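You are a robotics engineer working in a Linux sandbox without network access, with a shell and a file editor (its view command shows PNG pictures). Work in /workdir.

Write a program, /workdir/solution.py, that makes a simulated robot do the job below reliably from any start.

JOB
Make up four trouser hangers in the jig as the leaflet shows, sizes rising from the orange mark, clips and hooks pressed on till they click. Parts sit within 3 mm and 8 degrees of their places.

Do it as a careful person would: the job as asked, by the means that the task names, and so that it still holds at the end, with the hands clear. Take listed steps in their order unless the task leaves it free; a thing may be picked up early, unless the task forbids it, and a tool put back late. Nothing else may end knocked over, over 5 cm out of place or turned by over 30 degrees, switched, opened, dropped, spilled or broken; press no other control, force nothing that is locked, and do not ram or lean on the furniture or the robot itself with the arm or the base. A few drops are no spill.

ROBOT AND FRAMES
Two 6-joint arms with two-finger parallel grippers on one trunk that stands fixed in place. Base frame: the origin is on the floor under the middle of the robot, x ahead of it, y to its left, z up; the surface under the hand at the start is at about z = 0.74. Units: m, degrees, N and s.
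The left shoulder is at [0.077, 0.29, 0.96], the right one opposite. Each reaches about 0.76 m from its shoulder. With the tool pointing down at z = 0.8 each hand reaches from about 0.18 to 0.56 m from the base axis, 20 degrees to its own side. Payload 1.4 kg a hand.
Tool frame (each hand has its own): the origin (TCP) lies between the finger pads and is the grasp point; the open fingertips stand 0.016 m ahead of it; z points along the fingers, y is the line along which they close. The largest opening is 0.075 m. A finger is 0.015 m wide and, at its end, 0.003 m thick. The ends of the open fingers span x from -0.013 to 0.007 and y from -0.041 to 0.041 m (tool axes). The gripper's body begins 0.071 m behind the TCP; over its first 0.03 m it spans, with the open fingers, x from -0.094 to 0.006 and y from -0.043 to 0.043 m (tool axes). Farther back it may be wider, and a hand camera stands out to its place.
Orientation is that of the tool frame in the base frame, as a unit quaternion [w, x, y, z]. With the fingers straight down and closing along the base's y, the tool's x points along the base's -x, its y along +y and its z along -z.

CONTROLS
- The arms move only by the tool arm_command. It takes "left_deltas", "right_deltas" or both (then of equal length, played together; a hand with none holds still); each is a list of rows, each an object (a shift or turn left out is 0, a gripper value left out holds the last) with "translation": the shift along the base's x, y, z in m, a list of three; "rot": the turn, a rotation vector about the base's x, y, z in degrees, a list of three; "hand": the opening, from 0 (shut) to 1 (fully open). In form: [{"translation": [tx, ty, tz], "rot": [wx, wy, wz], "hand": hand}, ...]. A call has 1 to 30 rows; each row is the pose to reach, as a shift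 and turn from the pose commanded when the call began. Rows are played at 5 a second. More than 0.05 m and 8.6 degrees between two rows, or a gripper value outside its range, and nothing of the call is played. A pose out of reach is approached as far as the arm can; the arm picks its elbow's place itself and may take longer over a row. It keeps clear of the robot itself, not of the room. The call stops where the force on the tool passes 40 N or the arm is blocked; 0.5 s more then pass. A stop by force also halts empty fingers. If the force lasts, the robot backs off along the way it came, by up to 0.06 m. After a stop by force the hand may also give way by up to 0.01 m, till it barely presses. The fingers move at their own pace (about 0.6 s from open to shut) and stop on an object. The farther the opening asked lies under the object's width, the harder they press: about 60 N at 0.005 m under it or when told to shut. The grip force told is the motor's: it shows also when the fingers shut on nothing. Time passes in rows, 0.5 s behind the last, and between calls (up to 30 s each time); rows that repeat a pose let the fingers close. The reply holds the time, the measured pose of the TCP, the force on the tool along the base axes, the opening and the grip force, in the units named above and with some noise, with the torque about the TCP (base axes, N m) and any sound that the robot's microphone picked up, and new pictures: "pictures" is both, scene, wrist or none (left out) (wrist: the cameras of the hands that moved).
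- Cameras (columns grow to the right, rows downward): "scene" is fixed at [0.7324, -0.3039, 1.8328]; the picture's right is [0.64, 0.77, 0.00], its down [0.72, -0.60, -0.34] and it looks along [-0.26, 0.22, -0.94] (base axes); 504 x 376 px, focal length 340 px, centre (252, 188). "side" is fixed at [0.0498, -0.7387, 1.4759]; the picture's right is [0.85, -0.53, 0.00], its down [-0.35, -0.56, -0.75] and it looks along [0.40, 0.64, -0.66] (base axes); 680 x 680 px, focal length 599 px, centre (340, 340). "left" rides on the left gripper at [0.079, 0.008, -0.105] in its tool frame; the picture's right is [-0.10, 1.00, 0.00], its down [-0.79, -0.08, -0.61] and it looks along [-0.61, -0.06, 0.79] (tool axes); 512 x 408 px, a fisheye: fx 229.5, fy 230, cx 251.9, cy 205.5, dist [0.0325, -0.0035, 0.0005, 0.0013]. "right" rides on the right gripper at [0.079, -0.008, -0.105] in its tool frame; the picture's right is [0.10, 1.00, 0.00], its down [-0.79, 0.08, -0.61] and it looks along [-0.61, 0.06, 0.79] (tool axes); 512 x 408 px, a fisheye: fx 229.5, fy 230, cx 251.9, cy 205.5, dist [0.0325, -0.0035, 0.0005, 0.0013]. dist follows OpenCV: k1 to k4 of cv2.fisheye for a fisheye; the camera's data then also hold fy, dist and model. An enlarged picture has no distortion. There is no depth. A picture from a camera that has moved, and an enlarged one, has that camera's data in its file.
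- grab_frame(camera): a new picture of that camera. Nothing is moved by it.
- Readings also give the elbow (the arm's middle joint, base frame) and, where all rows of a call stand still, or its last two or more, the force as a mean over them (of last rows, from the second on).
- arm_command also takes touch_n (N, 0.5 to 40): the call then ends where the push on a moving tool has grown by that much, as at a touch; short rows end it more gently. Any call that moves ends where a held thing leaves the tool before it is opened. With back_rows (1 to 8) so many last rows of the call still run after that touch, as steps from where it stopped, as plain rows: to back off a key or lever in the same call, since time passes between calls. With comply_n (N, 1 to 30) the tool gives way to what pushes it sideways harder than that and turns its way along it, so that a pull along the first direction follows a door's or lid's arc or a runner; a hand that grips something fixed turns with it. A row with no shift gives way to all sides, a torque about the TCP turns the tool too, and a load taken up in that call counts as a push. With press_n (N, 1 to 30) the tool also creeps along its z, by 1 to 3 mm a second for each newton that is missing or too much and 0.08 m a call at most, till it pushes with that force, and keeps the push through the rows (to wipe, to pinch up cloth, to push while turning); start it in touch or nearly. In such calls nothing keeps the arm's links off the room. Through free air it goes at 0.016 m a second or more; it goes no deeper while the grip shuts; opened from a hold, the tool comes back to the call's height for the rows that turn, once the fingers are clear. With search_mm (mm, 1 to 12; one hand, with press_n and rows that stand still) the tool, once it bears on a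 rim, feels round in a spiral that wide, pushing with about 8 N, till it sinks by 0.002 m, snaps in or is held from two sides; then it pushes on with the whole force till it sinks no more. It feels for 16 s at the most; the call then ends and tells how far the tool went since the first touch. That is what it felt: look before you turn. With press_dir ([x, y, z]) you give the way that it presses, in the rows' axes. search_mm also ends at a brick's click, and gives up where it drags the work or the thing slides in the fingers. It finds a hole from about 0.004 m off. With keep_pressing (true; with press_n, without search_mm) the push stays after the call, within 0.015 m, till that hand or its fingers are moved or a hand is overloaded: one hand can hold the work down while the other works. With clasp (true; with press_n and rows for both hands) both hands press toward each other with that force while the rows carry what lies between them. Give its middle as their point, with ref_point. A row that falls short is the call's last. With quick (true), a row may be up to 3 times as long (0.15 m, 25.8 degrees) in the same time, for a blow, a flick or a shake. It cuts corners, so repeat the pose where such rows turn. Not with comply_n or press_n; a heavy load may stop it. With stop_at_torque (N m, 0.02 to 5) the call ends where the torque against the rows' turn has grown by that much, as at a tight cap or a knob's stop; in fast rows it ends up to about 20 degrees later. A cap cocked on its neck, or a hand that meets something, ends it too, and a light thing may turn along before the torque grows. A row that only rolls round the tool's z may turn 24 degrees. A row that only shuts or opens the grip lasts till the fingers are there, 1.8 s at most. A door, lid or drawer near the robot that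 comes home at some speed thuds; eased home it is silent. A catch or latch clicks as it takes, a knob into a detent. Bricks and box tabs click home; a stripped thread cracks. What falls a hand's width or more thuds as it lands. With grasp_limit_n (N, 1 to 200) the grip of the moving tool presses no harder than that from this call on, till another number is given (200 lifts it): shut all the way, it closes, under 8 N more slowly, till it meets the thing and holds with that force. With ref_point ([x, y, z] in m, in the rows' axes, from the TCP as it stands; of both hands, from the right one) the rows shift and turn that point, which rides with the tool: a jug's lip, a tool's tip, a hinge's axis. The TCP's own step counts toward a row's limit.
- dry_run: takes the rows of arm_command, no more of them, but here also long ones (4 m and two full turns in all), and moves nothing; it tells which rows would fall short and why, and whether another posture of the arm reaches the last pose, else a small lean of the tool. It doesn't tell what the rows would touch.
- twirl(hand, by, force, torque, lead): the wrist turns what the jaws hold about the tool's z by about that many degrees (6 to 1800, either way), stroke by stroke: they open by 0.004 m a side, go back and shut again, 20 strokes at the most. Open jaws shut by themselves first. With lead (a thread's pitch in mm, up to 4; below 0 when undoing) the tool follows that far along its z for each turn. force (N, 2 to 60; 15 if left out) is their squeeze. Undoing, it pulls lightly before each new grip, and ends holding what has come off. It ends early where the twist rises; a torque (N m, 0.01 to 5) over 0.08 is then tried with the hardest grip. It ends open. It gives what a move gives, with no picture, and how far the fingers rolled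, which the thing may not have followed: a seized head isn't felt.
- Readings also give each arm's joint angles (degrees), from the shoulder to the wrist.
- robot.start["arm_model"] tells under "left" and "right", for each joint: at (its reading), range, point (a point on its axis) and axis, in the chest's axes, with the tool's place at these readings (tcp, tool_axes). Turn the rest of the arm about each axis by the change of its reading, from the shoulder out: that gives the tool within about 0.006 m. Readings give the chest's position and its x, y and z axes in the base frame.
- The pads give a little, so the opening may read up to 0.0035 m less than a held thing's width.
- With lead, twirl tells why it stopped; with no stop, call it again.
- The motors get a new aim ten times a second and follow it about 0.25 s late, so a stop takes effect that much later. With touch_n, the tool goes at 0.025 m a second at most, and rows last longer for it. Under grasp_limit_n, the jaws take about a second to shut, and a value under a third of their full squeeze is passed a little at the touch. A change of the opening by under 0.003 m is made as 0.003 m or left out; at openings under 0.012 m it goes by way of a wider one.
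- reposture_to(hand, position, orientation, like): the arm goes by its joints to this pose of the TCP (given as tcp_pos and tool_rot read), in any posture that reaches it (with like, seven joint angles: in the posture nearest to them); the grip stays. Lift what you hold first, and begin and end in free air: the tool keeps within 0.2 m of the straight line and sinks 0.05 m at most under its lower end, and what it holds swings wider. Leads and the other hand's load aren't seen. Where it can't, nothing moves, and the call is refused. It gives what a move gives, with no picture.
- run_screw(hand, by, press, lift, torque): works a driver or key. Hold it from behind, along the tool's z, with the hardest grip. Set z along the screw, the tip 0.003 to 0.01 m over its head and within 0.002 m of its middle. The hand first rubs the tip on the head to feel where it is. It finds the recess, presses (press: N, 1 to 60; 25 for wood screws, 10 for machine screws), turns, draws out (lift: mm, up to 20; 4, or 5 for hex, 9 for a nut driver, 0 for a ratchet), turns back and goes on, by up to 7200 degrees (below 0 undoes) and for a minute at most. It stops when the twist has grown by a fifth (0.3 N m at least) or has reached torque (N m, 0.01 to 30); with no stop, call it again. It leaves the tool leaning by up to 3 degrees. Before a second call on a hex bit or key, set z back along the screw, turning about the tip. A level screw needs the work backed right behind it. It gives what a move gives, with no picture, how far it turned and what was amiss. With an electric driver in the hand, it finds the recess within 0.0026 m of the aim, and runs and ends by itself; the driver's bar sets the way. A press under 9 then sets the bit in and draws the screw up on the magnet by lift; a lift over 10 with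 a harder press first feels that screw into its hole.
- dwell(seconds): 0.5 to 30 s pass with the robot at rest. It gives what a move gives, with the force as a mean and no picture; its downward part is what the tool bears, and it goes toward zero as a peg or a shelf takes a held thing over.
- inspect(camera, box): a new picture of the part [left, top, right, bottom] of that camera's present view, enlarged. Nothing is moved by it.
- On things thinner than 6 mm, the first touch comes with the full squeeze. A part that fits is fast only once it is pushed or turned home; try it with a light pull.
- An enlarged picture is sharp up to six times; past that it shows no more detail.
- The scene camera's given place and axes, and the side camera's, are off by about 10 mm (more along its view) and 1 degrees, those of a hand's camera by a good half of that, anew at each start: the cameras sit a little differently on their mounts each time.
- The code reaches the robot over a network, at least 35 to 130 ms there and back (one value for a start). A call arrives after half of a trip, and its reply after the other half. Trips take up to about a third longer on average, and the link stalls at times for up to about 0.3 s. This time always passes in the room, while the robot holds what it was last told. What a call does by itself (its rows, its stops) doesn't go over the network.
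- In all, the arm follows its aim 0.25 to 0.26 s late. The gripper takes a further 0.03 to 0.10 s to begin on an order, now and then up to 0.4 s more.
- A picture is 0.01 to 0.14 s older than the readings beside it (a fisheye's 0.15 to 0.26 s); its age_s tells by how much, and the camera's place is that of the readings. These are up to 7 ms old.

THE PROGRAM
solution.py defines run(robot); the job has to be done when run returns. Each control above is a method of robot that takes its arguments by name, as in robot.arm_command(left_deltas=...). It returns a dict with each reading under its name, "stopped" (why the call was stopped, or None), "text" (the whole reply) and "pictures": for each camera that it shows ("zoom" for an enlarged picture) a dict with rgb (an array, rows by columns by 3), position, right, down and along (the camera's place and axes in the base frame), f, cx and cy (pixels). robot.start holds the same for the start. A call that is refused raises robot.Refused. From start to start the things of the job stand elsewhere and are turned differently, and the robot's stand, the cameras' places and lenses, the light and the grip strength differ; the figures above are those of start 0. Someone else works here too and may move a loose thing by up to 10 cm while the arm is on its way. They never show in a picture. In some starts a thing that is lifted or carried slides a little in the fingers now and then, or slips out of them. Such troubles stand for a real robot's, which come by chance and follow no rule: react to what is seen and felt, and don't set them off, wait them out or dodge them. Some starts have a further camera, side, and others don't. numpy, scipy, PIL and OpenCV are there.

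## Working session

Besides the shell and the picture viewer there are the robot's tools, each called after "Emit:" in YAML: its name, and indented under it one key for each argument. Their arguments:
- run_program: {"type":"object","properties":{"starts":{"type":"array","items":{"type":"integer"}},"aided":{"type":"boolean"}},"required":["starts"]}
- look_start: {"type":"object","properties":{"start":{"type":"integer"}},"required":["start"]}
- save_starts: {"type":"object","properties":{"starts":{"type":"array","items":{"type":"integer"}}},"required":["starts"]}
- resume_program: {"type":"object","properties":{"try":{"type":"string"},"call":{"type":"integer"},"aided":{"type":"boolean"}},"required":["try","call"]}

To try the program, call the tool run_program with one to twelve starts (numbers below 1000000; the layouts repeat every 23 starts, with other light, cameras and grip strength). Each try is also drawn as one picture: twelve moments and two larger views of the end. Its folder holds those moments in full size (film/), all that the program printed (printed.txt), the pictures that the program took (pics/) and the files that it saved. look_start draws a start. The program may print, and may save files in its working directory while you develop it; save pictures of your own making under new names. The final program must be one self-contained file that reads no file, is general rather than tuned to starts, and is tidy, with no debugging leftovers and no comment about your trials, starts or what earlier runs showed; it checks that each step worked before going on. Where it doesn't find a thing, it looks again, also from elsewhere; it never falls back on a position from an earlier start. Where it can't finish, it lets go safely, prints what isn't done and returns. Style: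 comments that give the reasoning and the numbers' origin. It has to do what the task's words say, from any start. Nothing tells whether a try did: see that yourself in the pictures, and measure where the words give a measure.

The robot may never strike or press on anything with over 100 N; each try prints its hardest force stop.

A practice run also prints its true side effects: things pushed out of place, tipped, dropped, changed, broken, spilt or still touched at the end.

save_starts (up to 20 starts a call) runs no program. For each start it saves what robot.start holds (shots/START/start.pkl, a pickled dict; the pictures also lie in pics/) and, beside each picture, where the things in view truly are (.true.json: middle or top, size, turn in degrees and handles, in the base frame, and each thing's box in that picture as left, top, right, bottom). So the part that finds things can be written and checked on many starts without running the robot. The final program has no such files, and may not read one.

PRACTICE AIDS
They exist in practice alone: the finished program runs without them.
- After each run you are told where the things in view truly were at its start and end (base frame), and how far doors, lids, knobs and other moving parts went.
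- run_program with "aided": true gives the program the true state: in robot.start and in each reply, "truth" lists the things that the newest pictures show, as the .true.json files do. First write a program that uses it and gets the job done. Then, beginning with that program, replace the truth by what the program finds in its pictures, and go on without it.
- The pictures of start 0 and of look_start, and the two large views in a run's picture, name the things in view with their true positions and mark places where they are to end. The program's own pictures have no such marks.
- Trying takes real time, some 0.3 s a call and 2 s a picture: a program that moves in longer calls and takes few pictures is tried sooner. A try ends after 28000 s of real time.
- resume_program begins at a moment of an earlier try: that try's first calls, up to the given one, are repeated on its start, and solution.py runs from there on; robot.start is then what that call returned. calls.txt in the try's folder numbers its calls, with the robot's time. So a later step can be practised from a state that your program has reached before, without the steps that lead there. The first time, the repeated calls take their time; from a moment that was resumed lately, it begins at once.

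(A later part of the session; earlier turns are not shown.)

Emit:
run_program:
  starts: [230,231,233,234,236,238,239,240,243,246,249,250]

```text
start 230: the program ran to its end; ended at 563 s after 315 calls; force stops 0; side effects: none; picture: runs/038_start230/film.png
truly, at the start (base frame, m): hanger bar middle [0.385, 0.255, 0.768], turned -90.0 degrees; yellow size marker middle [0.651, -0.236, 0.757], turned 93.0 degrees; hanger bar middle [0.437, 0.255, 0.768], turned -90.0 degrees; green size marker middle [0.318, -0.187, 0.75], turned 100.0 degrees; hanger bar middle [0.489, 0.255, 0.768], turned -90.0 degrees; blue size marker middle [0.564, -0.311, 0.757], turned -67.0 degrees; hanger bar middle [0.348, 0.313, 0.768], turned 91.0 degrees; red size marker middle [0.679, -0.193, 0.757], turned -35.0 degrees; trouser clip middle [0.53, -0.216, 0.758], turned -116.0 degrees; trouser clip middle [0.651, -0.463, 0.757], turned -43.0 degrees; swivel hook middle [0.609, 0.203, 0.755], turned -144.0 degrees; trouser clip middle [0.331, -0.029, 0.755], turned 53.0 degrees; trouser clip middle [0.52, -0.341, 0.758], turned -49.0 degrees; swivel hook middle [0.349, 0.099, 0.755], turned -13.0 degrees; trouser clip middle [0.417, -0.46, 0.757], turned -170.0 degrees; trouser clip middle [0.439, -0.319, 0.758], turned 173.0 degrees
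truly, at the end (base frame, m): hanger bar middle [0.385, 0.255, 0.768], turned -90.0 degrees; yellow size marker middle [0.651, -0.236, 0.757], turned 93.0 degrees; hanger bar middle [0.62, -0.036, 0.808], turned -90.0 degrees; green size marker middle [0.499, -0.035, 0.818], turned 147.0 degrees; hanger bar middle [0.5, -0.035, 0.808], turned -90.0 degrees; blue size marker middle [0.564, -0.311, 0.757], turned -67.0 degrees; hanger bar middle [0.348, 0.313, 0.768], turned 91.0 degrees; red size marker middle [0.62, -0.035, 0.818], turned -47.0 degrees; trouser clip middle [0.53, -0.216, 0.758], turned -116.0 degrees; trouser clip middle [0.651, -0.463, 0.757], turned -43.0 degrees; swivel hook middle [0.609, 0.203, 0.755], turned -144.0 degrees; trouser clip middle [0.331, -0.029, 0.755], turned 53.0 degrees; trouser clip middle [0.52, -0.341, 0.758], turned -49.0 degrees; swivel hook middle [0.5, -0.035, 0.86], turned -91.0 degrees; trouser clip middle [0.417, -0.46, 0.757], turned -170.0 degrees; trouser clip middle [0.439, -0.319, 0.758], turned 173.0 degrees
Four hangers are made up.

start 231: the program ran to its end; ended at 666 s after 384 calls; force stops 0; side effects: none; picture: runs/038_start231/film.png
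truly, at the start (base frame, m): hanger bar middle [0.404, 0.458, 0.768], turned -91.0 degrees; yellow size marker middle [0.564, -0.175, 0.757], turned -172.0 degrees; hanger bar middle [0.72, 0.34, 0.75], turned -92.0 degrees; green size marker middle [0.37, 0.017, 0.757], turned 178.0 degrees; hanger bar middle [0.489, 0.405, 0.768], turned -90.0 degrees; blue size marker middle [0.531, -0.113, 0.757], turned -173.0 degrees; hanger bar middle [0.541, 0.405, 0.768], turned -90.0 degrees; red size marker middle [0.644, -0.201, 0.757], turned 48.0 degrees; trouser clip middle [0.461, -0.239, 0.758], turned -59.0 degrees; trouser clip middle [0.664, -0.131, 0.757], turned 70.0 degrees; swivel hook middle [0.339, 0.488, 0.752], turned -95.0 degrees; trouser clip middle [0.354, -0.126, 0.758], turned 33.0 degrees; trouser clip middle [0.664, -0.304, 0.757], turned -39.0 degrees; swivel hook middle [0.671, 0.501, 0.751], turned -46.0 degrees; trouser clip middle [0.324, -0.061, 0.749], turned -175.0 degrees; trouser clip middle [0.348, -0.23, 0.757], turned -131.0 degrees
truly, at the end (base frame, m): hanger bar middle [0.62, 0.116, 0.808], turned -90.0 degrees; yellow size marker middle [0.564, -0.175, 0.757], turned -172.0 degrees; hanger bar middle [0.72, 0.34, 0.75], turned -92.0 degrees; green size marker middle [0.501, 0.116, 0.818], turned 178.0 degrees; hanger bar middle [0.5, 0.116, 0.808], turned -90.0 degrees; blue size marker middle [0.531, -0.113, 0.757], turned -173.0 degrees; hanger bar middle [0.541, 0.405, 0.768], turned -90.0 degrees; red size marker middle [0.62, 0.116, 0.818], turned 82.0 degrees; trouser clip middle [0.461, -0.239, 0.758], turned -59.0 degrees; trouser clip middle [0.664, -0.131, 0.757], turned 70.0 degrees; swivel hook middle [0.62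, 0.115, 0.86], turned -90.0 degrees; trouser clip middle [0.354, -0.126, 0.758], turned 33.0 degrees; trouser clip middle [0.664, -0.304, 0.757], turned -39.0 degrees; swivel hook middle [0.671, 0.501, 0.751], turned -46.0 degrees; trouser clip middle [0.324, -0.061, 0.749], turned -175.0 degrees; trouser clip middle [0.348, -0.23, 0.757], turned -131.0 degrees
Four hangers are made up.

start 233: the program ran to its end; ended at 540 s after 311 calls; force stops 0; side effects: none; picture: runs/038_start233/film.png
truly, at the start (base frame, m): hanger bar middle [0.285, 0.355, 0.768], turned -90.0 degrees; yellow size marker middle [0.252, -0.088, 0.757], turned 90.0 degrees; hanger bar middle [0.337, 0.355, 0.768], turned -90.0 degrees; green size marker middle [0.284, 0.024, 0.757], turned 126.0 degrees; hanger bar middle [0.389, 0.355, 0.768], turned -90.0 degrees; blue size marker middle [0.553, -0.202, 0.757], turned -155.0 degrees; hanger bar middle [0.466, 0.436, 0.768], turned -91.0 degrees; red size marker middle [0.318, -0.224, 0.757], turned -140.0 degrees; trouser clip middle [0.436, -0.149, 0.758], turned 133.0 degrees; trouser clip middle [0.252, -0.331, 0.758], turned -143.0 degrees; swivel hook middle [0.549, 0.414, 0.755], turned 58.0 degrees; trouser clip middle [0.277, 0.137, 0.758], turned -92.0 degrees; trouser clip middle [0.356, -0.094, 0.758], turned 73.0 degrees; swivel hook middle [0.579, 0.334, 0.752], turned 133.0 degrees; trouser clip middle [0.546, -0.15, 0.758], turned 89.0 degrees; trouser clip middle [0.23, -0.238, 0.755], turned 126.0 degrees
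truly, at the end (base frame, m): hanger bar middle [0.285, 0.355, 0.768], turned -90.0 degrees; yellow size marker middle [0.252, -0.088, 0.757], turned 90.0 degrees; hanger bar middle [0.52, 0.064, 0.808], turned -90.0 degrees; green size marker middle [0.4, 0.064, 0.818], turned 127.0 degrees; hanger bar middle [0.4, 0.064, 0.808], turned 90.0 degrees; blue size marker middle [0.553, -0.202, 0.757], turned -155.0 degrees; hanger bar middle [0.466, 0.436, 0.768], turned -92.0 degrees; red size marker middle [0.52, 0.065, 0.818], turned -75.0 degrees; trouser clip middle [0.436, -0.149, 0.758], turned 133.0 degrees; trouser clip middle [0.252, -0.331, 0.758], turned -143.0 degrees; swivel hook middle [0.52, 0.064, 0.86], turned -92.0 degrees; trouser clip middle [0.277, 0.137, 0.758], turned -92.0 degrees; trouser clip middle [0.356, -0.094, 0.758], turned 73.0 degrees; swivel hook middle [0.579, 0.334, 0.752], turned 133.0 degrees; trouser clip middle [0.546, -0.15, 0.758], turned 89.0 degrees; trouser clip middle [0.23, -0.238, 0.755], turned 127.0 degrees
Four hangers are made up.

start 234: the program ran to its end; ended at 460 s after 271 calls; force stops 0; side effects: none; picture: runs/038_start234/film.png
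truly, at the start (base frame, m): hanger bar middle [0.254, 0.186, 0.75], turned 78.0 degrees; yellow size marker middle [0.431, -0.326, 0.757], turned 54.0 degrees; hanger bar middle [0.387, 0.255, 0.768], turned -90.0 degrees; green size marker middle [0.443, -0.21, 0.757], turned -117.0 degrees; hanger bar middle [0.439, 0.255, 0.768], turned -90.0 degrees; blue size marker middle [0.321, -0.221, 0.757], turned -115.0 degrees; hanger bar middle [0.491, 0.255, 0.768], turned -90.0 degrees; red size marker middle [0.324, -0.276, 0.757], turned -162.0 degrees; trouser clip middle [0.473, -0.336, 0.758], turned 97.0 degrees; trouser clip middle [0.598, -0.374, 0.758], turned 171.0 degrees; swivel hook middle [0.64, 0.317, 0.749], turned -11.0 degrees; trouser clip middle [0.322, -0.407, 0.758], turned 161.0 degrees; trouser clip middle [0.414, -0.254, 0.758], turned -111.0 degrees; swivel hook middle [0.343, 0.34, 0.756], turned -47.0 degrees; trouser clip middle [0.524, -0.389, 0.758], turned -18.0 degrees; trouser clip middle [0.586, -0.278, 0.758], turned 10.0 degrees
truly, at the end (base frame, m): hanger bar middle [0.254, 0.186, 0.75], turned 78.0 degrees; yellow size marker middle [0.431, -0.326, 0.757], turned 54.0 degrees; hanger bar middle [0.45, -0.035, 0.808], turned -90.0 degrees; green size marker middle [0.449, -0.035, 0.818], turned -95.0 degrees; hanger bar middle [0.57, -0.035, 0.808], turned -90.0 degrees; blue size marker middle [0.321, -0.221, 0.757], turned -115.0 degrees; hanger bar middle [0.491, 0.255, 0.768], turned -90.0 degrees; red size marker middle [0.57, -0.035, 0.818], turned -85.0 degrees; trouser clip middle [0.473, -0.336, 0.758], turned 97.0 degrees; trouser clip middle [0.598, -0.374, 0.758], turned 171.0 degrees; swivel hook middle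 [0.64, 0.317, 0.749], turned -11.0 degrees; trouser clip middle [0.322, -0.407, 0.758], turned 161.0 degrees; trouser clip middle [0.414, -0.254, 0.758], turned -111.0 degrees; swivel hook middle [0.45, -0.036, 0.86], turned -91.0 degrees; trouser clip middle [0.524, -0.389, 0.758], turned -18.0 degrees; trouser clip middle [0.586, -0.278, 0.758], turned 10.0 degrees
Four hangers are made up.

start 236: the program ran to its end; ended at 470 s after 265 calls; force stops 0; side effects: none; picture: runs/038_start236/film.png
truly, at the start (base frame, m): hanger bar middle [0.285, 0.255, 0.768], turned -90.0 degrees; yellow size marker middle [0.259, -0.343, 0.757], turned -11.0 degrees; hanger bar middle [0.23, 0.255, 0.759], turned 90.0 degrees; green size marker middle [0.262, -0.072, 0.757], turned 76.0 degrees; hanger bar middle [0.389, 0.255, 0.768], turned -90.0 degrees; blue size marker middle [0.347, -0.453, 0.757], turned 135.0 degrees; hanger bar middle [0.441, 0.255, 0.768], turned -90.0 degrees; red size marker middle [0.357, -0.24, 0.757], turned 67.0 degrees; trouser clip middle [0.332, -0.295, 0.758], turned 157.0 degrees; trouser clip middle [0.261, 0.049, 0.758], turned -109.0 degrees; swivel hook middle [0.478, 0.132, 0.755], turned -50.0 degrees; trouser clip middle [0.223, -0.285, 0.753], turned -169.0 degrees; trouser clip middle [0.231, -0.418, 0.755], turned 133.0 degrees; swivel hook middle [0.586, 0.141, 0.749], turned -164.0 degrees; trouser clip middle [0.447, -0.311, 0.758], turned -170.0 degrees; trouser clip middle [0.404, -0.236, 0.758], turned 132.0 degrees
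truly, at the end (base frame, m): hanger bar middle [0.285, 0.255, 0.768], turned -90.0 degrees; yellow size marker middle [0.259, -0.343, 0.757], turned -11.0 degrees; hanger bar middle [0.23, 0.255, 0.759], turned 90.0 degrees; green size marker middle [0.4, -0.036, 0.818], turned 76.0 degrees; hanger bar middle [0.52, -0.036, 0.808], turned -90.0 degrees; blue size marker middle [0.347, -0.453, 0.757], turned 135.0 degrees; hanger bar middle [0.4, -0.035, 0.808], turned -90.0 degrees; red size marker middle [0.52, -0.035, 0.818], turned 78.0 degrees; trouser clip middle [0.332, -0.295, 0.758], turned 157.0 degrees; trouser clip middle [0.261, 0.049, 0.758], turned -108.0 degrees; swivel hook middle [0.478, 0.132, 0.755], turned -50.0 degrees; trouser clip middle [0.223, -0.285, 0.753], turned -169.0 degrees; trouser clip middle [0.231, -0.418, 0.755], turned 134.0 degrees; swivel hook middle [0.4, -0.036, 0.86], turned -90.0 degrees; trouser clip middle [0.447, -0.311, 0.758], turned -170.0 degrees; trouser clip middle [0.404, -0.236, 0.758], turned 132.0 degrees
Four hangers are made up.

start 238: the program ran to its end; ended at 552 s after 313 calls; force stops 0; side effects: none; picture: runs/038_start238/film.png
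truly, at the start (base frame, m): hanger bar middle [0.335, 0.355, 0.768], turned -90.0 degrees; yellow size marker middle [0.27, -0.334, 0.75], turned -78.0 degrees; hanger bar middle [0.3, 0.346, 0.768], turned 91.0 degrees; green size marker middle [0.539, -0.375, 0.753], turned -131.0 degrees; hanger bar middle [0.439, 0.355, 0.768], turned -90.0 degrees; blue size marker middle [0.502, -0.153, 0.757], turned -179.0 degrees; hanger bar middle [0.525, 0.376, 0.768], turned -95.0 degrees; red size marker middle [0.609, -0.315, 0.757], turned -158.0 degrees; trouser clip middle [0.325, 0.165, 0.758], turned 60.0 degrees; trouser clip middle [0.501, -0.092, 0.758], turned 130.0 degrees; swivel hook middle [0.638, 0.35, 0.75], turned -106.0 degrees; trouser clip middle [0.445, -0.245, 0.758], turned 5.0 degrees; trouser clip middle [0.288, -0.035, 0.757], turned -94.0 degrees; swivel hook middle [0.61, 0.266, 0.755], turned 0.0 degrees; trouser clip middle [0.522, -0.296, 0.758], turned -82.0 degrees; trouser clip middle [0.611, -0.148, 0.758], turned 178.0 degrees
truly, at the end (base frame, m): hanger bar middle [0.335, 0.355, 0.768], turned -90.0 degrees; yellow size marker middle [0.27, -0.334, 0.75], turned -78.0 degrees; hanger bar middle [0.3, 0.346, 0.768], turned 91.0 degrees; green size marker middle [0.449, 0.064, 0.818], turned 3.0 degrees; hanger bar middle [0.57, 0.065, 0.808], turned -90.0 degrees; blue size marker middle [0.502, -0.153, 0.757], turned -179.0 degrees; hanger bar middle [0.45, 0.064, 0.808], turned -90.0 degrees; red size marker middle [0.571, 0.065, 0.818], turned -108.0 degrees; trouser clip middle [0.325, 0.165, 0.758], turned 60.0 degrees; trouser clip middle [0.501, -0.092, 0.758], turned 130.0 degrees; swivel hook middle [0.638,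 0.35, 0.75], turned -106.0 degrees; trouser clip middle [0.445, -0.245, 0.758], turned 5.0 degrees; trouser clip middle [0.287, -0.035, 0.757], turned -94.0 degrees; swivel hook middle [0.45, 0.064, 0.86], turned -91.0 degrees; trouser clip middle [0.522, -0.296, 0.758], turned -82.0 degrees; trouser clip middle [0.611, -0.148, 0.758], turned 178.0 degrees
Four hangers are made up.

start 239: the program ran to its end; ended at 527 s after 298 calls; force stops 0; side effects: none; picture: runs/038_start239/film.png
truly, at the start (base frame, m): hanger bar middle [0.235, 0.305, 0.768], turned -90.0 degrees; yellow size marker middle [0.406, -0.2, 0.757], turned -110.0 degrees; hanger bar middle [0.287, 0.305, 0.768], turned -90.0 degrees; green size marker middle [0.518, -0.383, 0.757], turned 39.0 degrees; hanger bar middle [0.339, 0.305, 0.768], turned -90.0 degrees; blue size marker middle [0.55, -0.31, 0.75], turned 84.0 degrees; hanger bar middle [0.391, 0.305, 0.768], turned -90.0 degrees; red size marker middle [0.524, 0.013, 0.757], turned -133.0 degrees; trouser clip middle [0.297, -0.314, 0.758], turned 157.0 degrees; trouser clip middle [0.179, -0.006, 0.754], turned 161.0 degrees; swivel hook middle [0.502, 0.386, 0.755], turned 171.0 degrees; trouser clip middle [0.403, -0.356, 0.758], turned -2.0 degrees; trouser clip middle [0.211, -0.13, 0.758], turned -167.0 degrees; swivel hook middle [0.444, 0.334, 0.755], turned -150.0 degrees; trouser clip middle [0.506, -0.2, 0.758], turned -92.0 degrees; trouser clip middle [0.371, -0.265, 0.758], turned 20.0 degrees
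truly, at the end (base frame, m): hanger bar middle [0.235, 0.305, 0.768], turned -90.0 degrees; yellow size marker middle [0.406, -0.2, 0.757], turned -110.0 degrees; hanger bar middle [0.287, 0.305, 0.768], turned -90.0 degrees; green size marker middle [0.35, 0.016, 0.818], turned 38.0 degrees; hanger bar middle [0.35, 0.015, 0.808], turned -90.0 degrees; blue size marker middle [0.55, -0.31, 0.75], turned 84.0 degrees; hanger bar middle [0.47, 0.015, 0.808], turned -90.0 degrees; red size marker middle [0.47, 0.015, 0.818], turned -104.0 degrees; trouser clip middle [0.297, -0.314, 0.758], turned 157.0 degrees; trouser clip middle [0.179, -0.006, 0.754], turned 162.0 degrees; swivel hook middle [0.35, 0.015, 0.86], turned -90.0 degrees; trouser clip middle [0.403, -0.356, 0.758], turned -2.0 degrees; trouser clip middle [0.211, -0.13, 0.758], turned -167.0 degrees; swivel hook middle [0.444, 0.334, 0.755], turned -150.0 degrees; trouser clip middle [0.506, -0.2, 0.758], turned -92.0 degrees; trouser clip middle [0.371, -0.265, 0.758], turned 20.0 degrees
Four hangers are made up.

start 240: the program ran to its end; ended at 535 s after 308 calls; force stops 0; side effects: none; picture: runs/038_start240/film.png
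truly, at the start (base frame, m): hanger bar middle [0.294, 0.245, 0.768], turned 76.0 degrees; yellow size marker middle [0.279, -0.098, 0.752], turned 25.0 degrees; hanger bar middle [0.627, 0.309, 0.768], turned 83.0 degrees; green size marker middle [0.332, -0.11, 0.757], turned 35.0 degrees; hanger bar middle [0.439, 0.305, 0.768], turned -90.0 degrees; blue size marker middle [0.533, -0.307, 0.757], turned -120.0 degrees; hanger bar middle [0.491, 0.305, 0.768], turned -90.0 degrees; red size marker middle [0.35, -0.262, 0.757], turned -88.0 degrees; trouser clip middle [0.493, -0.232, 0.758], turned 121.0 degrees; trouser clip middle [0.289, -0.163, 0.757], turned -59.0 degrees; swivel hook middle [0.549, 0.222, 0.755], turned -78.0 degrees; trouser clip middle [0.462, -0.397, 0.758], turned 30.0 degrees; trouser clip middle [0.294, -0.045, 0.758], turned -160.0 degrees; swivel hook middle [0.64, -0.003, 0.752], turned 103.0 degrees; trouser clip middle [0.403, -0.406, 0.757], turned 23.0 degrees; trouser clip middle [0.459, -0.307, 0.758], turned -86.0 degrees
truly, at the end (base frame, m): hanger bar middle [0.294, 0.245, 0.768], turned 76.0 degrees; yellow size marker middle [0.279, -0.098, 0.752], turned 25.0 degrees; hanger bar middle [0.627, 0.309, 0.768], turned 83.0 degrees; green size marker middle [0.45, 0.015, 0.818], turned 33.0 degrees; hanger bar middle [0.57, 0.014, 0.808], turned -90.0 degrees; blue size marker middle [0.533, -0.307, 0.757], turned -120.0 degrees; hanger bar middle [0.45, 0.015, 0.808], turned -90.0 degrees; red size marker middle [0.569, 0.014, 0.818], turned 18.0 degrees; trouser clip middle [0.493, -0.232, 0.758], turned 121.0 degrees; trouser clip middle [0.288, -0.163, 0.757], turned -58.0 degrees; swivel hook middle [0.57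, 0.014, 0.86], turned -92.0 degrees; trouser clip middle [0.462, -0.397, 0.758], turned 30.0 degrees; trouser clip middle [0.294, -0.045, 0.758], turned -160.0 degrees; swivel hook middle [0.64, -0.003, 0.752], turned 103.0 degrees; trouser clip middle [0.403, -0.406, 0.757], turned 23.0 degrees; trouser clip middle [0.459, -0.307, 0.758], turned -86.0 degrees
Four hangers are made up.

start 243: the program ran to its end; ended at 475 s after 272 calls; force stops 0; side effects: none; picture: runs/038_start243/film.png
truly, at the start (base frame, m): hanger bar middle [0.385, 0.305, 0.768], turned -90.0 degrees; yellow size marker middle [0.516, -0.346, 0.757], turned 127.0 degrees; hanger bar middle [0.437, 0.305, 0.768], turned -90.0 degrees; green size marker middle [0.534, -0.292, 0.757], turned 31.0 degrees; hanger bar middle [0.489, 0.305, 0.768], turned -90.0 degrees; blue size marker middle [0.651, -0.273, 0.757], turned 176.0 degrees; hanger bar middle [0.303, 0.113, 0.75], turned 86.0 degrees; red size marker middle [0.549, -0.188, 0.757], turned 7.0 degrees; trouser clip middle [0.546, -0.253, 0.758], turned 7.0 degrees; trouser clip middle [0.494, -0.149, 0.758], turned 170.0 degrees; swivel hook middle [0.686, 0.433, 0.75], turned 34.0 degrees; trouser clip middle [0.361, -0.038, 0.758], turned -37.0 degrees; trouser clip middle [0.671, -0.404, 0.757], turned 114.0 degrees; swivel hook middle [0.659, 0.363, 0.755], turned -110.0 degrees; trouser clip middle [0.359, -0.266, 0.758], turned -29.0 degrees; trouser clip middle [0.345, -0.381, 0.757], turned -100.0 degrees
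truly, at the end (base frame, m): hanger bar middle [0.62, 0.014, 0.808], turned -90.0 degrees; yellow size marker middle [0.516, -0.346, 0.757], turned 127.0 degrees; hanger bar middle [0.437, 0.305, 0.768], turned -90.0 degrees; green size marker middle [0.5, 0.015, 0.818], turned 17.0 degrees; hanger bar middle [0.5, 0.014, 0.808], turned -90.0 degrees; blue size marker middle [0.651, -0.273, 0.757], turned 176.0 degrees; hanger bar middle [0.303, 0.113, 0.75], turned 86.0 degrees; red size marker middle [0.62, 0.014, 0.818], turned 37.0 degrees; trouser clip middle [0.546, -0.253, 0.758], turned 7.0 degrees; trouser clip middle [0.494, -0.149, 0.758], turned 170.0 degrees; swivel hook middle [0.686, 0.433, 0.75], turned 34.0 degrees; trouser clip middle [0.361, -0.038, 0.758], turned -37.0 degrees; trouser clip middle [0.671, -0.404, 0.757], turned 114.0 degrees; swivel hook middle [0.659, 0.363, 0.755], turned -110.0 degrees; trouser clip middle [0.359, -0.266, 0.758], turned -29.0 degrees; trouser clip middle [0.345, -0.381, 0.757], turned -100.0 degrees
Four hangers are made up.

start 246: the program ran to its end; ended at 445 s after 254 calls; force stops 0; side effects: none; picture: runs/038_start246/film.png
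truly, at the start (base frame, m): hanger bar middle [0.266, 0.266, 0.768], turned 96.0 degrees; yellow size marker middle [0.327, -0.195, 0.757], turned -99.0 degrees; hanger bar middle [0.599, 0.315, 0.75], turned 88.0 degrees; green size marker middle [0.579, -0.154, 0.757], turned 112.0 degrees; hanger bar middle [0.389, 0.305, 0.768], turned -90.0 degrees; blue size marker middle [0.546, -0.236, 0.757], turned 34.0 degrees; hanger bar middle [0.441, 0.305, 0.768], turned -90.0 degrees; red size marker middle [0.454, -0.158, 0.757], turned -164.0 degrees; trouser clip middle [0.433, -0.213, 0.758], turned 67.0 degrees; trouser clip middle [0.271, -0.047, 0.758], turned -91.0 degrees; swivel hook middle [0.333, 0.199, 0.755], turned -51.0 degrees; trouser clip middle [0.427, -0.336, 0.758], turned 104.0 degrees; trouser clip middle [0.292, -0.411, 0.757], turned 171.0 degrees; swivel hook middle [0.521, 0.177, 0.755], turned -102.0 degrees; trouser clip middle [0.529, -0.368, 0.758], turned 125.0 degrees; trouser clip middle [0.223, -0.103, 0.753], turned 106.0 degrees
truly, at the end (base frame, m): hanger bar middle [0.266, 0.266, 0.768], turned 96.0 degrees; yellow size marker middle [0.327, -0.195, 0.757], turned -99.0 degrees; hanger bar middle [0.599, 0.315, 0.75], turned 87.0 degrees; green size marker middle [0.399, 0.015, 0.818], turned 113.0 degrees; hanger bar middle [0.4, 0.014, 0.808], turned -90.0 degrees; blue size marker middle [0.546, -0.236, 0.757], turned 34.0 degrees; hanger bar middle [0.52, 0.014, 0.808], turned -90.0 degrees; red size marker middle [0.52, 0.014, 0.818], turned 127.0 degrees; trouser clip middle [0.433, -0.213, 0.758], turned 67.0 degrees; trouser clip middle [0.271, -0.047, 0.758], turned -91.0 degrees; swivel hook middle [0.333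, 0.199, 0.755], turned -51.0 degrees; trouser clip middle [0.427, -0.336, 0.758], turned 104.0 degrees; trouser clip middle [0.292, -0.411, 0.757], turned 171.0 degrees; swivel hook middle [0.521, 0.177, 0.755], turned -102.0 degrees; trouser clip middle [0.529, -0.368, 0.758], turned 125.0 degrees; trouser clip middle [0.223, -0.103, 0.753], turned 106.0 degrees
Four hangers are made up.

start 249: the program ran to its end; ended at 498 s after 300 calls; force stops 0; side effects: none; picture: runs/038_start249/film.png
truly, at the start (base frame, m): hanger bar middle [0.285, 0.305, 0.768], turned -90.0 degrees; yellow size marker middle [0.424, -0.354, 0.757], turned 95.0 degrees; hanger bar middle [0.198, 0.384, 0.75], turned 94.0 degrees; green size marker middle [0.489, -0.348, 0.757], turned 16.0 degrees; hanger bar middle [0.389, 0.305, 0.768], turned -90.0 degrees; blue size marker middle [0.57, -0.295, 0.757], turned 88.0 degrees; hanger bar middle [0.441, 0.305, 0.768], turned -90.0 degrees; red size marker middle [0.429, -0.21, 0.757], turned -19.0 degrees; trouser clip middle [0.259, -0.27, 0.758], turned -177.0 degrees; trouser clip middle [0.571, -0.186, 0.758], turned -135.0 degrees; swivel hook middle [0.506, 0.419, 0.755], turned 136.0 degrees; trouser clip middle [0.247, -0.027, 0.758], turned -168.0 degrees; trouser clip middle [0.509, -0.245, 0.758], turned 162.0 degrees; swivel hook middle [0.587, 0.279, 0.75], turned -140.0 degrees; trouser clip middle [0.4, -0.144, 0.758], turned -96.0 degrees; trouser clip middle [0.492, -0.189, 0.758], turned -78.0 degrees
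truly, at the end (base frame, m): hanger bar middle [0.285, 0.305, 0.768], turned -90.0 degrees; yellow size marker middle [0.424, -0.354, 0.757], turned 95.0 degrees; hanger bar middle [0.198, 0.384, 0.75], turned 94.0 degrees; green size marker middle [0.399, 0.014, 0.818], turned 109.0 degrees; hanger bar middle [0.4, 0.015, 0.808], turned -90.0 degrees; blue size marker middle [0.57, -0.295, 0.757], turned 88.0 degrees; hanger bar middle [0.52, 0.015, 0.808], turned -90.0 degrees; red size marker middle [0.52, 0.015, 0.818], turned -93.0 degrees; trouser clip middle [0.259, -0.27, 0.758], turned -177.0 degrees; trouser clip middle [0.571, -0.186, 0.758], turned -135.0 degrees; swivel hook middle [0.52, 0.014, 0.86], turned -91.0 degrees; trouser clip middle [0.247, -0.027, 0.758], turned -168.0 degrees; trouser clip middle [0.509, -0.245, 0.758], turned 162.0 degrees; swivel hook middle [0.4, 0.014, 0.86], turned -91.0 degrees; trouser clip middle [0.4, -0.144, 0.758], turned -96.0 degrees; trouser clip middle [0.492, -0.189, 0.758], turned -78.0 degrees
Four hangers are made up.

start 250: the program ran to its end; ended at 678 s after 351 calls; force stops 0; side effects: none; picture: runs/038_start250/film.png
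truly, at the start (base frame, m): hanger bar middle [0.33, 0.159, 0.759], turned -88.0 degrees; yellow size marker middle [0.556, -0.296, 0.757], turned -35.0 degrees; hanger bar middle [0.437, 0.255, 0.768], turned -90.0 degrees; green size marker middle [0.703, -0.033, 0.75], turned 91.0 degrees; hanger bar middle [0.489, 0.255, 0.768], turned -90.0 degrees; blue size marker middle [0.548, -0.475, 0.752], turned -116.0 degrees; hanger bar middle [0.541, 0.255, 0.768], turned -90.0 degrees; red size marker middle [0.655, -0.463, 0.757], turned 169.0 degrees; trouser clip middle [0.364, -0.012, 0.758], turned -49.0 degrees; trouser clip middle [0.629, -0.202, 0.758], turned -31.0 degrees; swivel hook middle [0.673, 0.194, 0.754], turned -152.0 degrees; trouser clip middle [0.552, -0.204, 0.758], turned -60.0 degrees; trouser clip middle [0.566, -0.384, 0.758], turned 7.0 degrees; swivel hook middle [0.581, 0.201, 0.755], turned 147.0 degrees; trouser clip middle [0.499, -0.215, 0.758], turned -138.0 degrees; trouser clip middle [0.374, -0.107, 0.758], turned -177.0 degrees
truly, at the end (base frame, m): hanger bar middle [0.33, 0.159, 0.759], turned -88.0 degrees; yellow size marker middle [0.556, -0.296, 0.757], turned -35.0 degrees; hanger bar middle [0.62, -0.036, 0.808], turned -90.0 degrees; green size marker middle [0.499, -0.036, 0.818], turned 148.0 degrees; hanger bar middle [0.5, -0.036, 0.808], turned -90.0 degrees; blue size marker middle [0.548, -0.475, 0.752], turned -116.0 degrees; hanger bar middle [0.541, 0.255, 0.768], turned -90.0 degrees; red size marker middle [0.62, -0.036, 0.818], turned -152.0 degrees; trouser clip middle [0.364, -0.012, 0.758], turned -49.0 degrees; trouser clip middle [0.629, -0.202, 0.758], turned -31.0 degrees; swivel hook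 middle [0.675, 0.194, 0.751], turned -147.0 degrees; trouser clip middle [0.552, -0.204, 0.758], turned -60.0 degrees; trouser clip middle [0.566, -0.384, 0.758], turned 7.0 degrees; swivel hook middle [0.5, -0.036, 0.86], turned -92.0 degrees; trouser clip middle [0.499, -0.215, 0.758], turned -138.0 degrees; trouser clip middle [0.374, -0.107, 0.758], turned -177.0 degrees
Four hangers are made up.
```

```bash
cd /workdir; for d in runs/038_*; do echo "## $d"; awk '/=== hook/{p=1} p' $d/out.txt | grep -E "step fit|witness| way | skip | hop |TROUBLE| down " | cut -d' ' -f2- | cut -c1-100; done | head -230
```

```text
## runs/038_start230
p50 TROUBLE the left arm was stopped (stopped in row 13 (left hand): the held thing left the tool; t
p56 step fit 4.3 R hold[0 0 73] w44 y1 l45 t0
p59 witness 323 0.93 70 [-0.3 0.9 0.3]
p63 way [2.3 -0.8 -0.8]
p63 skip [0 0] [-3.2 -0.4 16.3]
p67 way [1.9 -0.8 -1.4]
p67 skip [0 0] [1.2 0.2 15.8]
p71 way [1.8 -0.3 -1.1]
p71 hop [0 0 0] [0.1 -0.7 -0.1] -8.5 [1.0 -0.5 0.3]
p71 down [1.6 0.6 1.6 0.1 -0.4 -0.1] [1.7 0.8 1.7]
p76 step fit 0.1 R hold[0 0 73] w44 y1 l30 t0
p79 witness 249 0.99 72 [-0 1 0.3]
p83 way [0.7 1.4 -1.3]
p83 skip [0 0] [-1.2 -2.4 16.1]
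p87 way [0.7 1.1 -1.4]
p87 hop [0 0 0] [0.2 0.2 0.1] -6.6 [0.4 0.1 1.0]
p87 down [-0 0.5 0.8 -0.1 -0.1 -0.2] [0.7 0.6 2.1]
## runs/038_start231
p57 step fit 3.7 L hold[0 0 27] w15 y-77 l49 t0
p60 witness 301 1.0 65 [-0.9 -0.2 0.4]
p64 way [1.4 -1.3 0.6]
p64 skip [0 0] [0.3 1.2 13.8]
p68 way [1.2 -0.9 0.1]
p68 hop [0 0 0] [0.5 -0.5 0.1] -6.7 [1.0 0.6 0.3]
p68 down [-0.7 0 1.1 0 -0.2 0.1] [-0.8 1.3 1.9]
p72 TROUBLE the hand did not get to its grasp close_on<hand_over<advance<fill_seats
p74 TROUBLE the right arm was stopped (stopped in row 6 (right hand): the arm was blocked; the comma
p77 step fit 9.3 R hold[0 0 73] w44 y2 l56 t-12
p80 TROUBLE a hook has turned in the fingers aim<fit<advance<fill_seats
p86 step fit 0.7 L hold[0 0 73] w44 y0 l9 t0
p89 witness 267 0.99 71 [0.2 -0.9 0.3]
p93 way [2.7 1.3 -1.7]
p93 skip [0 0] [-3.2 2 15.8]
p97 way [2.1 1 -2]
p97 hop [0 0 0] [-0.3 0.7 -0.3] -2.3 [0.2 -0.5 9.2]
p102 way [2.2 1.5 -2.3]
p102 hop [0.3 -0.8 -0] [0.6 -1.6 0.2] -1.0 [2.1 -1.3 5.5]
p107 way [2 1.2 -2]
p107 skip [-0.8 -0.7] [-1.4 0.1 14]
p111 way [2.2 1.2 -2.8]
p111 skip [-0.8 -0.7] [0.6 -0.9 16.4]
p115 way [2 0.9 -2.2]
p115 hop [-0.8 -0.7 -0] [-2.1 0.2 -0] -1.5 [2.6 -0.1 8.3]
p120 way [2.5 1.8 -2.4]
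p120 hop [1 -0.2 0] [0.4 -0.5 -0.2] -7.9 [0.9 -0.3 -0.6]
p120 down [0.9 -0.3 2.8 -0 -0.1 -0.1] [-0.5 0.0 -0.2]
## runs/038_start233
p51 step fit 1.5 R hold[0 0 73] w44 y3 l40 t0
p54 witness 316 0.95 66 [-0.1 0.9 0.4]
p58 way [3.7 -0.1 -0.4]
p58 skip [0 0] [-2.2 -2 14]
p62 way [2.3 0.3 -1.2]
p62 skip [0 0] [1.2 0.5 16.2]
p66 way [2.6 -0.5 -1]
p66 hop [0 0 0] [-0.8 0 0.1] -9.4 [0.6 1.3 0.4]
p66 down [0.6 1.1 1.7 0.1 -0.2 0] [1.2 1.3 -0.4]
p71 step fit 0.2 R hold[0 0 73] w44 y1 l30 t0
p74 witness 276 0.98 70 [-0 0.9 0.3]
p78 way [2.1 0.2 -1.3]
p78 skip [0 0] [-2.5 -1.8 13.9]
p82 way [2.6 -0.2 -1.5]
p82 hop [0 0 0] [0.1 0.9 -0] -7.4 [-0.6 -0.3 0.0]
p82 down [-0.4 0.8 1.7 0.1 -0.3 0.3] [0.2 0.0 0.5]
## runs/038_start234
p48 step fit 0.8 R hold[0 0 73] w44 y0 l34 t0
p51 witness 309 0.99 71 [0.1 0.9 0.3]
p55 way [3.5 -1.7 -0.6]
p55 skip [0 0] [-3.6 -1.2 13.9]
p59 way [2.5 -0.5 -0.8]
p59 hop [0 0 0] [-0.5 -0.8 0.2] -8.6 [-0.8 0.0 -0.7]
p59 down [-0.6 -0 2.2 -0.1 0.4 0.3] [0.4 0.5 0.3]
p62 TROUBLE there is no free path travel<hand_over<advance<fill_seats
p65 step fit 2.0 R hold[0 0 73] w44 y0 l19 t0
p68 witness 311 0.97 68 [0 0.9 0.4]
p72 way [0.9 -1.2 -0.5]
p72 skip [0 0] [-1.6 0.4 15.5]
p76 way [0.8 -0.9 -0.9]
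p76 hop [0 0 0] [-0.3 -0.4 0] -5.5 [0.3 0.0 0.2]
p76 down [-0.3 0.7 0.9 -0.1 -0.2 0.2] [1.2 1.4 3.6]
## runs/038_start236
p50 step fit 0.3 R hold[0 0 73] w44 y0 l30 t0
p53 witness 276 0.99 70 [0.1 0.9 0.3]
p57 way [2.1 -1.4 -1.7]
p57 skip [0 0] [-1.1 0 17.5]
p61 way [1.9 -1.4 -1.6]
p61 hop [0 0 0] [0.4 -0.4 -0.4] -8.2 [0.1 0.4 -0.2]
p61 down [0.4 0 1.5 0.3 -0.1 0] [-1.7 -0.9 -0.9]
p66 step fit 0.9 R hold[0 0 27] w15 y150 l-31 t1
p69 NOTE no witness
p69 hop [0 0 0] [-0.5 0.5 0.2] -6.1 [-0.3 0.3 -0.2]
p69 down [0 0.6 1.1 0.1 0.1 -0.3] [-0.4 -1.0 0.6]
## runs/038_start238
p48 step fit 3.5 R hold[0 0 73] w44 y0 l49 t0
p51 witness 269 0.98 73 [-0.1 0.9 0.3]
p53 hop [0 0 0] [-0.9 0 -0.1] -8.5 [-0.4 0.3 -0.4]
p53 down [-0.2 0.7 1.1 -0.1 0.3 -0.1] [-2.4 -2.9 -0.3]
p53 TROUBLE the hook 4 has not clicked fit<advance<fill_seats
p59 step fit 0.6 L hold[0 0 73] w44 y0 l35 t0
p62 witness 300 0.97 70 [-0.1 -0.9 0.3]
p66 way [2.5 0.1 -1.2]
p66 skip [0 0] [-3 -0.3 14]
p70 way [2.8 1.1 -1.8]
p70 hop [0 0 0] [-0.8 -0.5 -0] -8.4 [1.4 -1.3 -0.6]
p70 down [0.8 -1.1 1.8 -0.2 -0.3 -0.2] [0.3 -0.5 2.0]
p75 step fit 0.4 R hold[0 0 73] w44 y3 l30 t0
p78 witness 258 0.98 73 [-0.1 1 0.3]
p82 way [0.1 0.2 -1.6]
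p82 hop [0 0 0] [-0.6 -0.3 -0.1] -0.5 [0.5 1.9 4.7]
p87 way [0.3 0.8 -0.9]
p87 hop [0.6 0.6 0] [0.4 0.7 0.1] -7.3 [0.6 0.7 -0.3]
p87 down [0.8 0.1 2.7 0.1 -0.3 0.1] [-0.2 0.0 0.2]
## runs/038_start239
p56 step fit 0.2 R hold[0 0 73] w44 y0 l30 t0
p59 witness 275 0.92 70 [-0.3 0.9 0.3]
p63 way [2 -1 -1.2]
p63 skip [0 0] [-1.9 -1.8 14.6]
p67 way [1.8 -0.7 -0.6]
p67 hop [0 0 0] [-0.5 -0.3 -0] -6.0 [0.3 -0.8 0.6]
p67 down [0.2 -0.1 0.5 0.1 -0.1 -0.1] [0.6 0.7 1.9]
p72 step fit 0.0 R hold[0 0 73] w44 y1 l15 t0
p75 witness 293 0.97 73 [-0.1 1 0.3]
p79 way [1.6 -0.4 -0.9]
p79 hop [0 0 0] [-0.5 -0.8 0.1] -4.7 [-0.6 0.3 0.6]
p79 down [0.1 0.2 2.3 0.1 0 0.1] [0.3 0.1 0.7]
## runs/038_start240
p52 step fit 1.9 R hold[0 0 73] w44 y0 l39 t-1
p55 witness 293 0.96 71 [-0.1 0.9 0.3]
p59 way [1.8 -1.4 -0.5]
p59 skip [0 0] [-1.9 -1.6 13.9]
p63 way [1.5 -1.3 -0.6]
p63 hop [0 0 0] [-0.2 -0.1 0] -7.1 [1.3 1.2 0.6]
p63 down [0.3 0.8 1.6 0.1 -0.2 0] [0.1 0.5 -0.3]
p68 step fit 0.2 R hold[0 0 73] w44 y1 l31 t0
p71 witness 311 0.98 73 [-0.1 1 0.3]
p75 way [1.2 -0.5 -1.7]
p75 skip [0 0] [-1.9 -0.5 16.5]
p79 way [0.4 0.6 -1.5]
p79 skip [0 0] [-1.1 -1.8 14]
p83 way [1 0.5 -1.7]
p83 hop [0 0 0] [-0.6 -0.3 0] -5.7 [0.3 -0.7 -0.7]
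p83 down [0 0.2 1.2 0.2 -0.2 -0.1] [0.6 0.2 2.2]
## runs/038_start243
p47 step fit 3.5 R hold[0 0 73] w44 y0 l49 t0
p50 witness 308 0.95 64 [-0.1 0.9 0.4]
p54 way [2.4 -1.1 -0.8]
p54 skip [0 0] [-2.2 -0.4 16.9]
p58 way [3.3 0.7 -0.8]
p58 skip [0 0] [-0.3 -1.1 14.1]
p62 way [2.4 0.1 -0.5]
p62 hop [0 0 0] [0.4 0.1 -0.1] -8.9 [1.3 0.6 0.4]
p62 down [-0.2 0.8 1.3 -0.1 0.2 0] [-0.5 0.3 -0.2]
p68 step fit 0.3 R hold[0 0 73] w44 y1 l30 t4
p71 witness 266 0.99 73 [-0 1 0.3]
p75 way [1.7 -0.6 -1.1]
p75 skip [0 0] [-3 0.4 13.7]
p79 way [1.8 -1 -1.1]
p79 hop [0 0 0] [0.2 -0.1 0.2] -8.5 [0.4 0.5 -0.2]
p79 down [1.1 0.2 3 -0 -0.2 0.2] [-1.3 0.0 0.6]
## runs/038_start246
p45 step fit 0.6 R hold[0 0 73] w44 y0 l34 t0
p48 witness 298 0.91 68 [-0.3 0.9 0.4]
p52 way [2.7 -1 -1.4]
p52 skip [0 0] [-1.1 0.3 16.7]
p56 way [2.5 -1.4 -1.2]
p56 hop [0 0 0] [-0.7 -0.5 -0.2] -8.3 [-0.3 0.4 -0.4]
p56 down [2 -0.2 1 0.1 -0.5 -0.1] [1.0 1.9 2.8]
p61 step fit 0.0 R hold[0 0 73] w44 y0 l20 t0
p64 witness 303 0.97 65 [0.1 0.9 0.4]
p68 way [1.3 -1 -1.1]
p68 skip [0 0] [-1.3 -1.4 14.5]
p72 way [0.8 -0.3 -1.7]
p72 hop [0 0 0] [0.1 -0.3 0.4] -6.1 [-0.2 0.7 0.3]
p72 down [0.4 -0.1 2.7 0 -0 0.2] [0.5 -0.6 0.0]
## runs/038_start249
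p46 step fit 0.7 R hold[0 0 73] w44 y0 l34 t-1
p49 witness 296 0.93 66 [-0.2 0.9 0.4]
p53 way [2.6 -0.5 -0.7]
p53 skip [0 0] [-2.3 0.3 16.2]
p57 way [3.2 -0.4 -1.2]
p57 skip [0 0] [-1 -1.1 14.2]
p61 way [3.4 -1.2 -1.2]
p61 hop [0 0 0] [-0.6 0.9 0.2] -0.7 [0.8 0.1 4.2]
p66 way [2.2 0.4 -1.4]
p66 skip [0.1 -0.6] [2.4 -1 15.3]
p70 way [1.7 -0.8 -0.7]
p70 hop [0.1 -0.6 0] [-0.2 -1.1 0.1] -9.5 [1.6 0.7 0.1]
p70 down [0.3 -0.3 2.5 -0.1 0.2 -0.3] [-1.2 -1.5 -0.3]
p75 step fit 0.5 R hold[0 0 73] w44 y0 l36 t-1
p78 witness 269 1.0 74 [0.1 1 0.3]
p82 way [2.7 -0.6 -1.8]
p82 skip [0 0] [-3 -0.8 16.7]
p86 way [1.6 0.1 -1.8]
p86 skip [0 0] [0.7 -1 14.5]
p90 way [1.7 0.1 -2]
p90 hop [0 0 0] [-0.6 -0.2 0] -6.7 [-0.5 -1.3 0.6]
p90 down [-0.3 -0.1 1.2 -0.1 -0 0] [0.3 -0.6 -0.3]
## runs/038_start250
p61 step fit 2.4 R hold[0 0 73] w44 y0 l45 t0
p64 witness 269 0.92 75 [-0.3 0.9 0.3]
p68 way [3.2 -0.7 -0.7]
p68 skip [0 0] [-2.8 -1.3 15.4]
p72 way [2.8 -0.3 -0.4]
p72 skip [0 0] [2.2 0.9 14.2]
p76 way [1.8 -0.2 -1.6]
p76 hop [0 0 0] [-0.2 -0.3 0.1] -9.2 [0.9 1.2 -0.4]
p76 down [-0.2 0.3 2.3 -0.1 0.2 0.1] [1.8 0.1 1.7]
p81 step fit 0.2 R hold[0 0 73] w44 y0 l30 t0
p84 witness 279 0.97 74 [-0.1 1 0.3]
p88 way [1.1 -0.8 -1]
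p88 skip [0 0] [-2.6 -1.3 15.6]
p92 way [0.5 -1.4 -1.2]
p92 hop [0 0 0] [-0.3 -0.2 0] -8.6 [0.6 1.3 -0.2]
p92 down [-0.4 1 2.6 -0.1 0.1 -0.3] [-0.3 1.6 0.3]
```

```bash
cd /workdir && awk '/p48 step fit/{p=1} p' runs/038_start238/out.txt | head -48 | cut -c1-150; echo; awk '/=== hook 2/{p=1} p' runs/038_start231/out.txt | head -40 | cut -c1-200;  cat runs/038_*/out.txt | grep " pin " | awk '{k=$4" "($5=="hook"?"hook":"marker"); s=($5=="hook")?$6:$7; n[k]++; t[k]+=s; if(s<45) lo[k]=lo[k]" "s} END{for(k in n) print k,n[k],t[k]/n[k],lo[k]}'
```

```text
c181 p48 step fit 3.5 R hold[0 0 73] w44 y0 l49 t0
c184 p48 jig right 0.76 [-1.2 -0.1 -0 -0.1 0 0.2] 1
c185 p49 held hook [44 45] [0.8 0.2 -0] [0.4 -0.6 -0.1]
c186 p50 target red marker [72 73] [-0.6 0 0.3] [0 -0.4 -0]
c186 p51 witness 269 0.98 73 [-0.1 0.9 0.3]
c195 p51 pin l red marker 71 [1 1.5 -0.8] [-0.1 -0.1 -0]
c195 p52 pin l hook 22 [3.8 1.2 -0.3] [0.7 -0.3 -0.2]
c197 p53 hop [0 0 0] [-0.9 0 -0.1] -8.5 [-0.4 0.3 -0.4]
c198 p53 down [-0.2 0.7 1.1 -0.1 0.3 -0.1] [-2.4 -2.9 -0.3]
c199 p53 press 4 [-8.4 -4.8 -9.2] [-0.7 -0.9 -0.3]
c201 p53 TROUBLE the hook 4 has not clicked fit<advance<fill_seats
c202 p53 held hook [47 58] [-4.9 9.9 1.6] [16.4 11.8 2.5]
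c204 p54 step lay 19.4 R hold[0 0 73] w44 y115 l-15 t-9
c210 p54 examine hook [50 52] [0.4 3.4 -0.9] at [-159.5 -16.4 6.4] [-1 -0.1 -0.1] -1.6
c210 p55 route pass 6.1 R hold[0 0 27] w15 y99 l29 t0
c212 p55 pre hook [42 42] [-0.6 -0.7 -0.5] [-1.4 0.5 0.2]
c215 p56 closed 0.0134 0.015 [0.2 -0.3 1 0.2 0.2 0.2] [-0.2 -0.2 -0.2]
c217 p56 held hook [51 56] [-0.5 1.3 -1.5] [-0.4 9.4 0.5]
c217 p57 step pass 3.2 L hold[0 0 73] w44
c220 p57 offer hook [65 65] [-1.4 0.3 2.4] [0.4 0.9 -0.9]
c223 p58 closed 0.0419 0.044 [0.1 -0.5 0.4 -0.1 0.1 0.4] [-0.7 -0.3 -0.1]
c226 p58 held hook [63 64] [-0.5 0.3 -0.2] [0.2 1.4 -0.8]
c226 p59 step fit 0.6 L hold[0 0 73] w44 y0 l35 t0
c228 p59 jig left 0.75 [-0.3 0.5 0.6 -0 0.1 0.1] 1
c229 p60 held hook [68 68] [0 0.1 -0.2] [0.5 -0.5 -0.3]
c230 p61 target red marker [78 78] [-0.6 -0.1 0.1] [0 -0.2 -0]
c230 p62 witness 300 0.97 70 [-0.1 -0.9 0.3]
c239 p62 pin l red marker 73 [0.5 0 0.6] [-0 -0 -0]
c239 p63 pin l hook 61 [0.4 -0.2 -0.1] [-0.3 -0.5 0.1]
c240 p64 pin r red marker 66 [1.9 -2.5 -0.9] [0 0 -0]
c240 p65 pin r hook 65 [-0.6 -1.6 -0.2] [0.1 -0.4 -0]
c240 p66 way [2.5 0.1 -1.2]
c240 p66 skip [0 0] [-3 -0.3 14]
c245 p66 pin l red marker 74 [0.8 1.1 0] [0.1 -0.1 -0]
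c245 p67 pin l hook 63 [0.6 -0.1 -0.3] [-0.1 -0.6 0.1]
c246 p68 pin r red marker 67 [1.7 -2.4 -1.1] [0 -0.1 -0]
c246 p69 pin r hook 65 [-1 -1.5 -0] [-0 -0.2 -0]
c246 p70 way [2.8 1.1 -1.8]
c248 p70 hop [0 0 0] [-0.8 -0.5 -0] -8.4 [1.4 -1.3 -0.6]
c249 p70 down [0.8 -1.1 1.8 -0.2 -0.3 -0.2] [0.3 -0.5 2.0]
c250 p70 press 4 [-1.9 -0.8 -1] [0.7 -0.6 4.0]
c251 p70 press 8 [-3 -0.6 -2.3] [-0.7 0.5 5.2]
c252 p70 press 12 [-4.9 0 -3.2] [0.9 -0.7 9.5]
c253 p70 press 16 [-7.6 0 -5.3] [-0.6 0.5 13.9]
c254 p70 ! ['heard: snap']
c254 p70 press 20 [-9.4 -0 -6.9] [0.8 0.2 14.4]
c257 p70 === hook 2
c259 p70 examine hook [77 77] [0.6 0.6 -0.7] at [131.2 211.4 5.7] [1 0 -0.1] -0.7

c243 p68 === hook 2
c245 p68 examine hook [61 62] [-2.3 1.6 -0.8] at [-191.5 207.8 -0.4] [1 -0.2 0.1] -0.9
c245 p69 route pass 12.8 L hold[0 -10 55] w4 y-73 l14 t0
c247 p69 pre hook [44 59] [1.8 0.9 1.2] [-9.8 -12.1 -0.3]
c252 p70 closed 0.003 0.004 [-0.5 -0.2 0.9 0.3 -0.4 -0.5] [-0.7 1.7 13.6]
c254 p70 held hook [39 45] [-0.3 -1 -1.1] [-13 -16.1 -2.1]
c254 p71 step pass 8.2 R hold[0 0 73] w44
c258 p71 offer hook [45 72] [-5.7 3.6 -1] [0 9.5 2.8]
c259 p72 ! ['stopped in (right hand): the arm was blocked
c259 p72 TROUBLE the hand did not get to its grasp close_on<hand_over<advance<fill_seats
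c260 p72 held hook [22 37] [-0.4 -0.8 -0.5] [-4.3 -1.9 -10]
c261 p73 NOTE swung 44 31 [2.2 -27.6 0.9 -15.5 -1.4 -26.4]
c263 p74 ! ['stopped in (right hand): the arm was blocked
c263 p74 TROUBLE the right arm was stopped (stopped in row 6 (right hand): the arm was blocked; the commanded pose is now the measured one) follow<line<back_off<recover<cope
c264 p74 held hook [44 45] [0.2 1.3 -0.4] [2.1 -0.1 0.7]
c266 p75 step pass 10.0 R hold[0 0 73] w44
c270 p75 offer hook [40 42] [1.2 2.6 1.2] [-2.1 -0.1 -1]
c274 p76 closed 0.0413 0.044 [0.4 -1.1 -0.7 -0.3 -0.1 -0.2] [-0.2 -0.7 0.4]
c277 p76 held hook [42 57] [-5.1 7.6 3.1] [6.2 11.2 6.6]
c277 p77 step fit 9.3 R hold[0 0 73] w44 y2 l56 t-12
c280 p77 jig right 0.69 [0.2 -1.9 0.3 0 0.1 0.3] 2
c281 p78 held hook [54 68] [5 0.8 -0] [1.2 -10.4 0.2]
c282 p79 target green marker [73 73] [-0.3 1.3 0.2] [-0 -0.2 0]
c282 p80 TROUBLE a hook has turned in the fingers aim<fit<advance<fill_seats
c283 p80 held hook [68 68] [0.1 -0 -0.1] [0.1 -1.1 0.1]
c284 p81 step lay 19.6 R hold[0 0 73] w44 y-85 l-30 t-3
c290 p81 examine hook [63 67] [-1.8 -2.8 -2.8] at [-161.4 -143.2 4.5] [-1 -0 -0.1] -3.7
c290 p82 route pass 7.8 R hold[0 0 27] w15 y81 l14 t0
c292 p82 pre hook [57 58] [0.9 -0.5 -0.7] [-1.7 0.2 -0.1]
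c296 p83 closed 0.0135 0.015 [0.1 0.3 -0.8 -0 -0.2 0.2] [-0.3 0.0 0.6]
c298 p83 held hook [63 64] [-0.2 0.4 0.2] [-1.8 -0.4 -0.6]
c298 p84 step pass 3.5 L hold[0 0 73] w44
c301 p84 offer hook [56 57] [2.8 -1.1 5.8] [-0.6 0.4 -0.4]
c305 p85 closed 0.0418 0.044 [-0.1 -0.6 -0.5 -0.6 -0.2 0] [-0.1 -0.3 1.7]
c308 p85 held hook [61 62] [-0.5 3 0.1] [0.8 -0.9 0.2]
c308 p86 step fit 0.7 L hold[0 0 73] w44 y0 l9 t0
c310 p86 jig left 0.74 [-0.8 -1.1 0.1 -0.1 -0 -0.1] 1
c311 p87 held hook [67 67] [-0.2 -0 0.2] [0.1 -0.5 -0.3]
c312 p88 target green marker [70 70] [-0.2 1.1 0.3] [-0 -0.1 0]
c312 p89 witness 267 0.99 71 [0.2 -0.9 0.3]
r hook 59 65.5424  43
l marker 60 67.7833 
l hook 60 64.2833  22
r marker 59 69 
```

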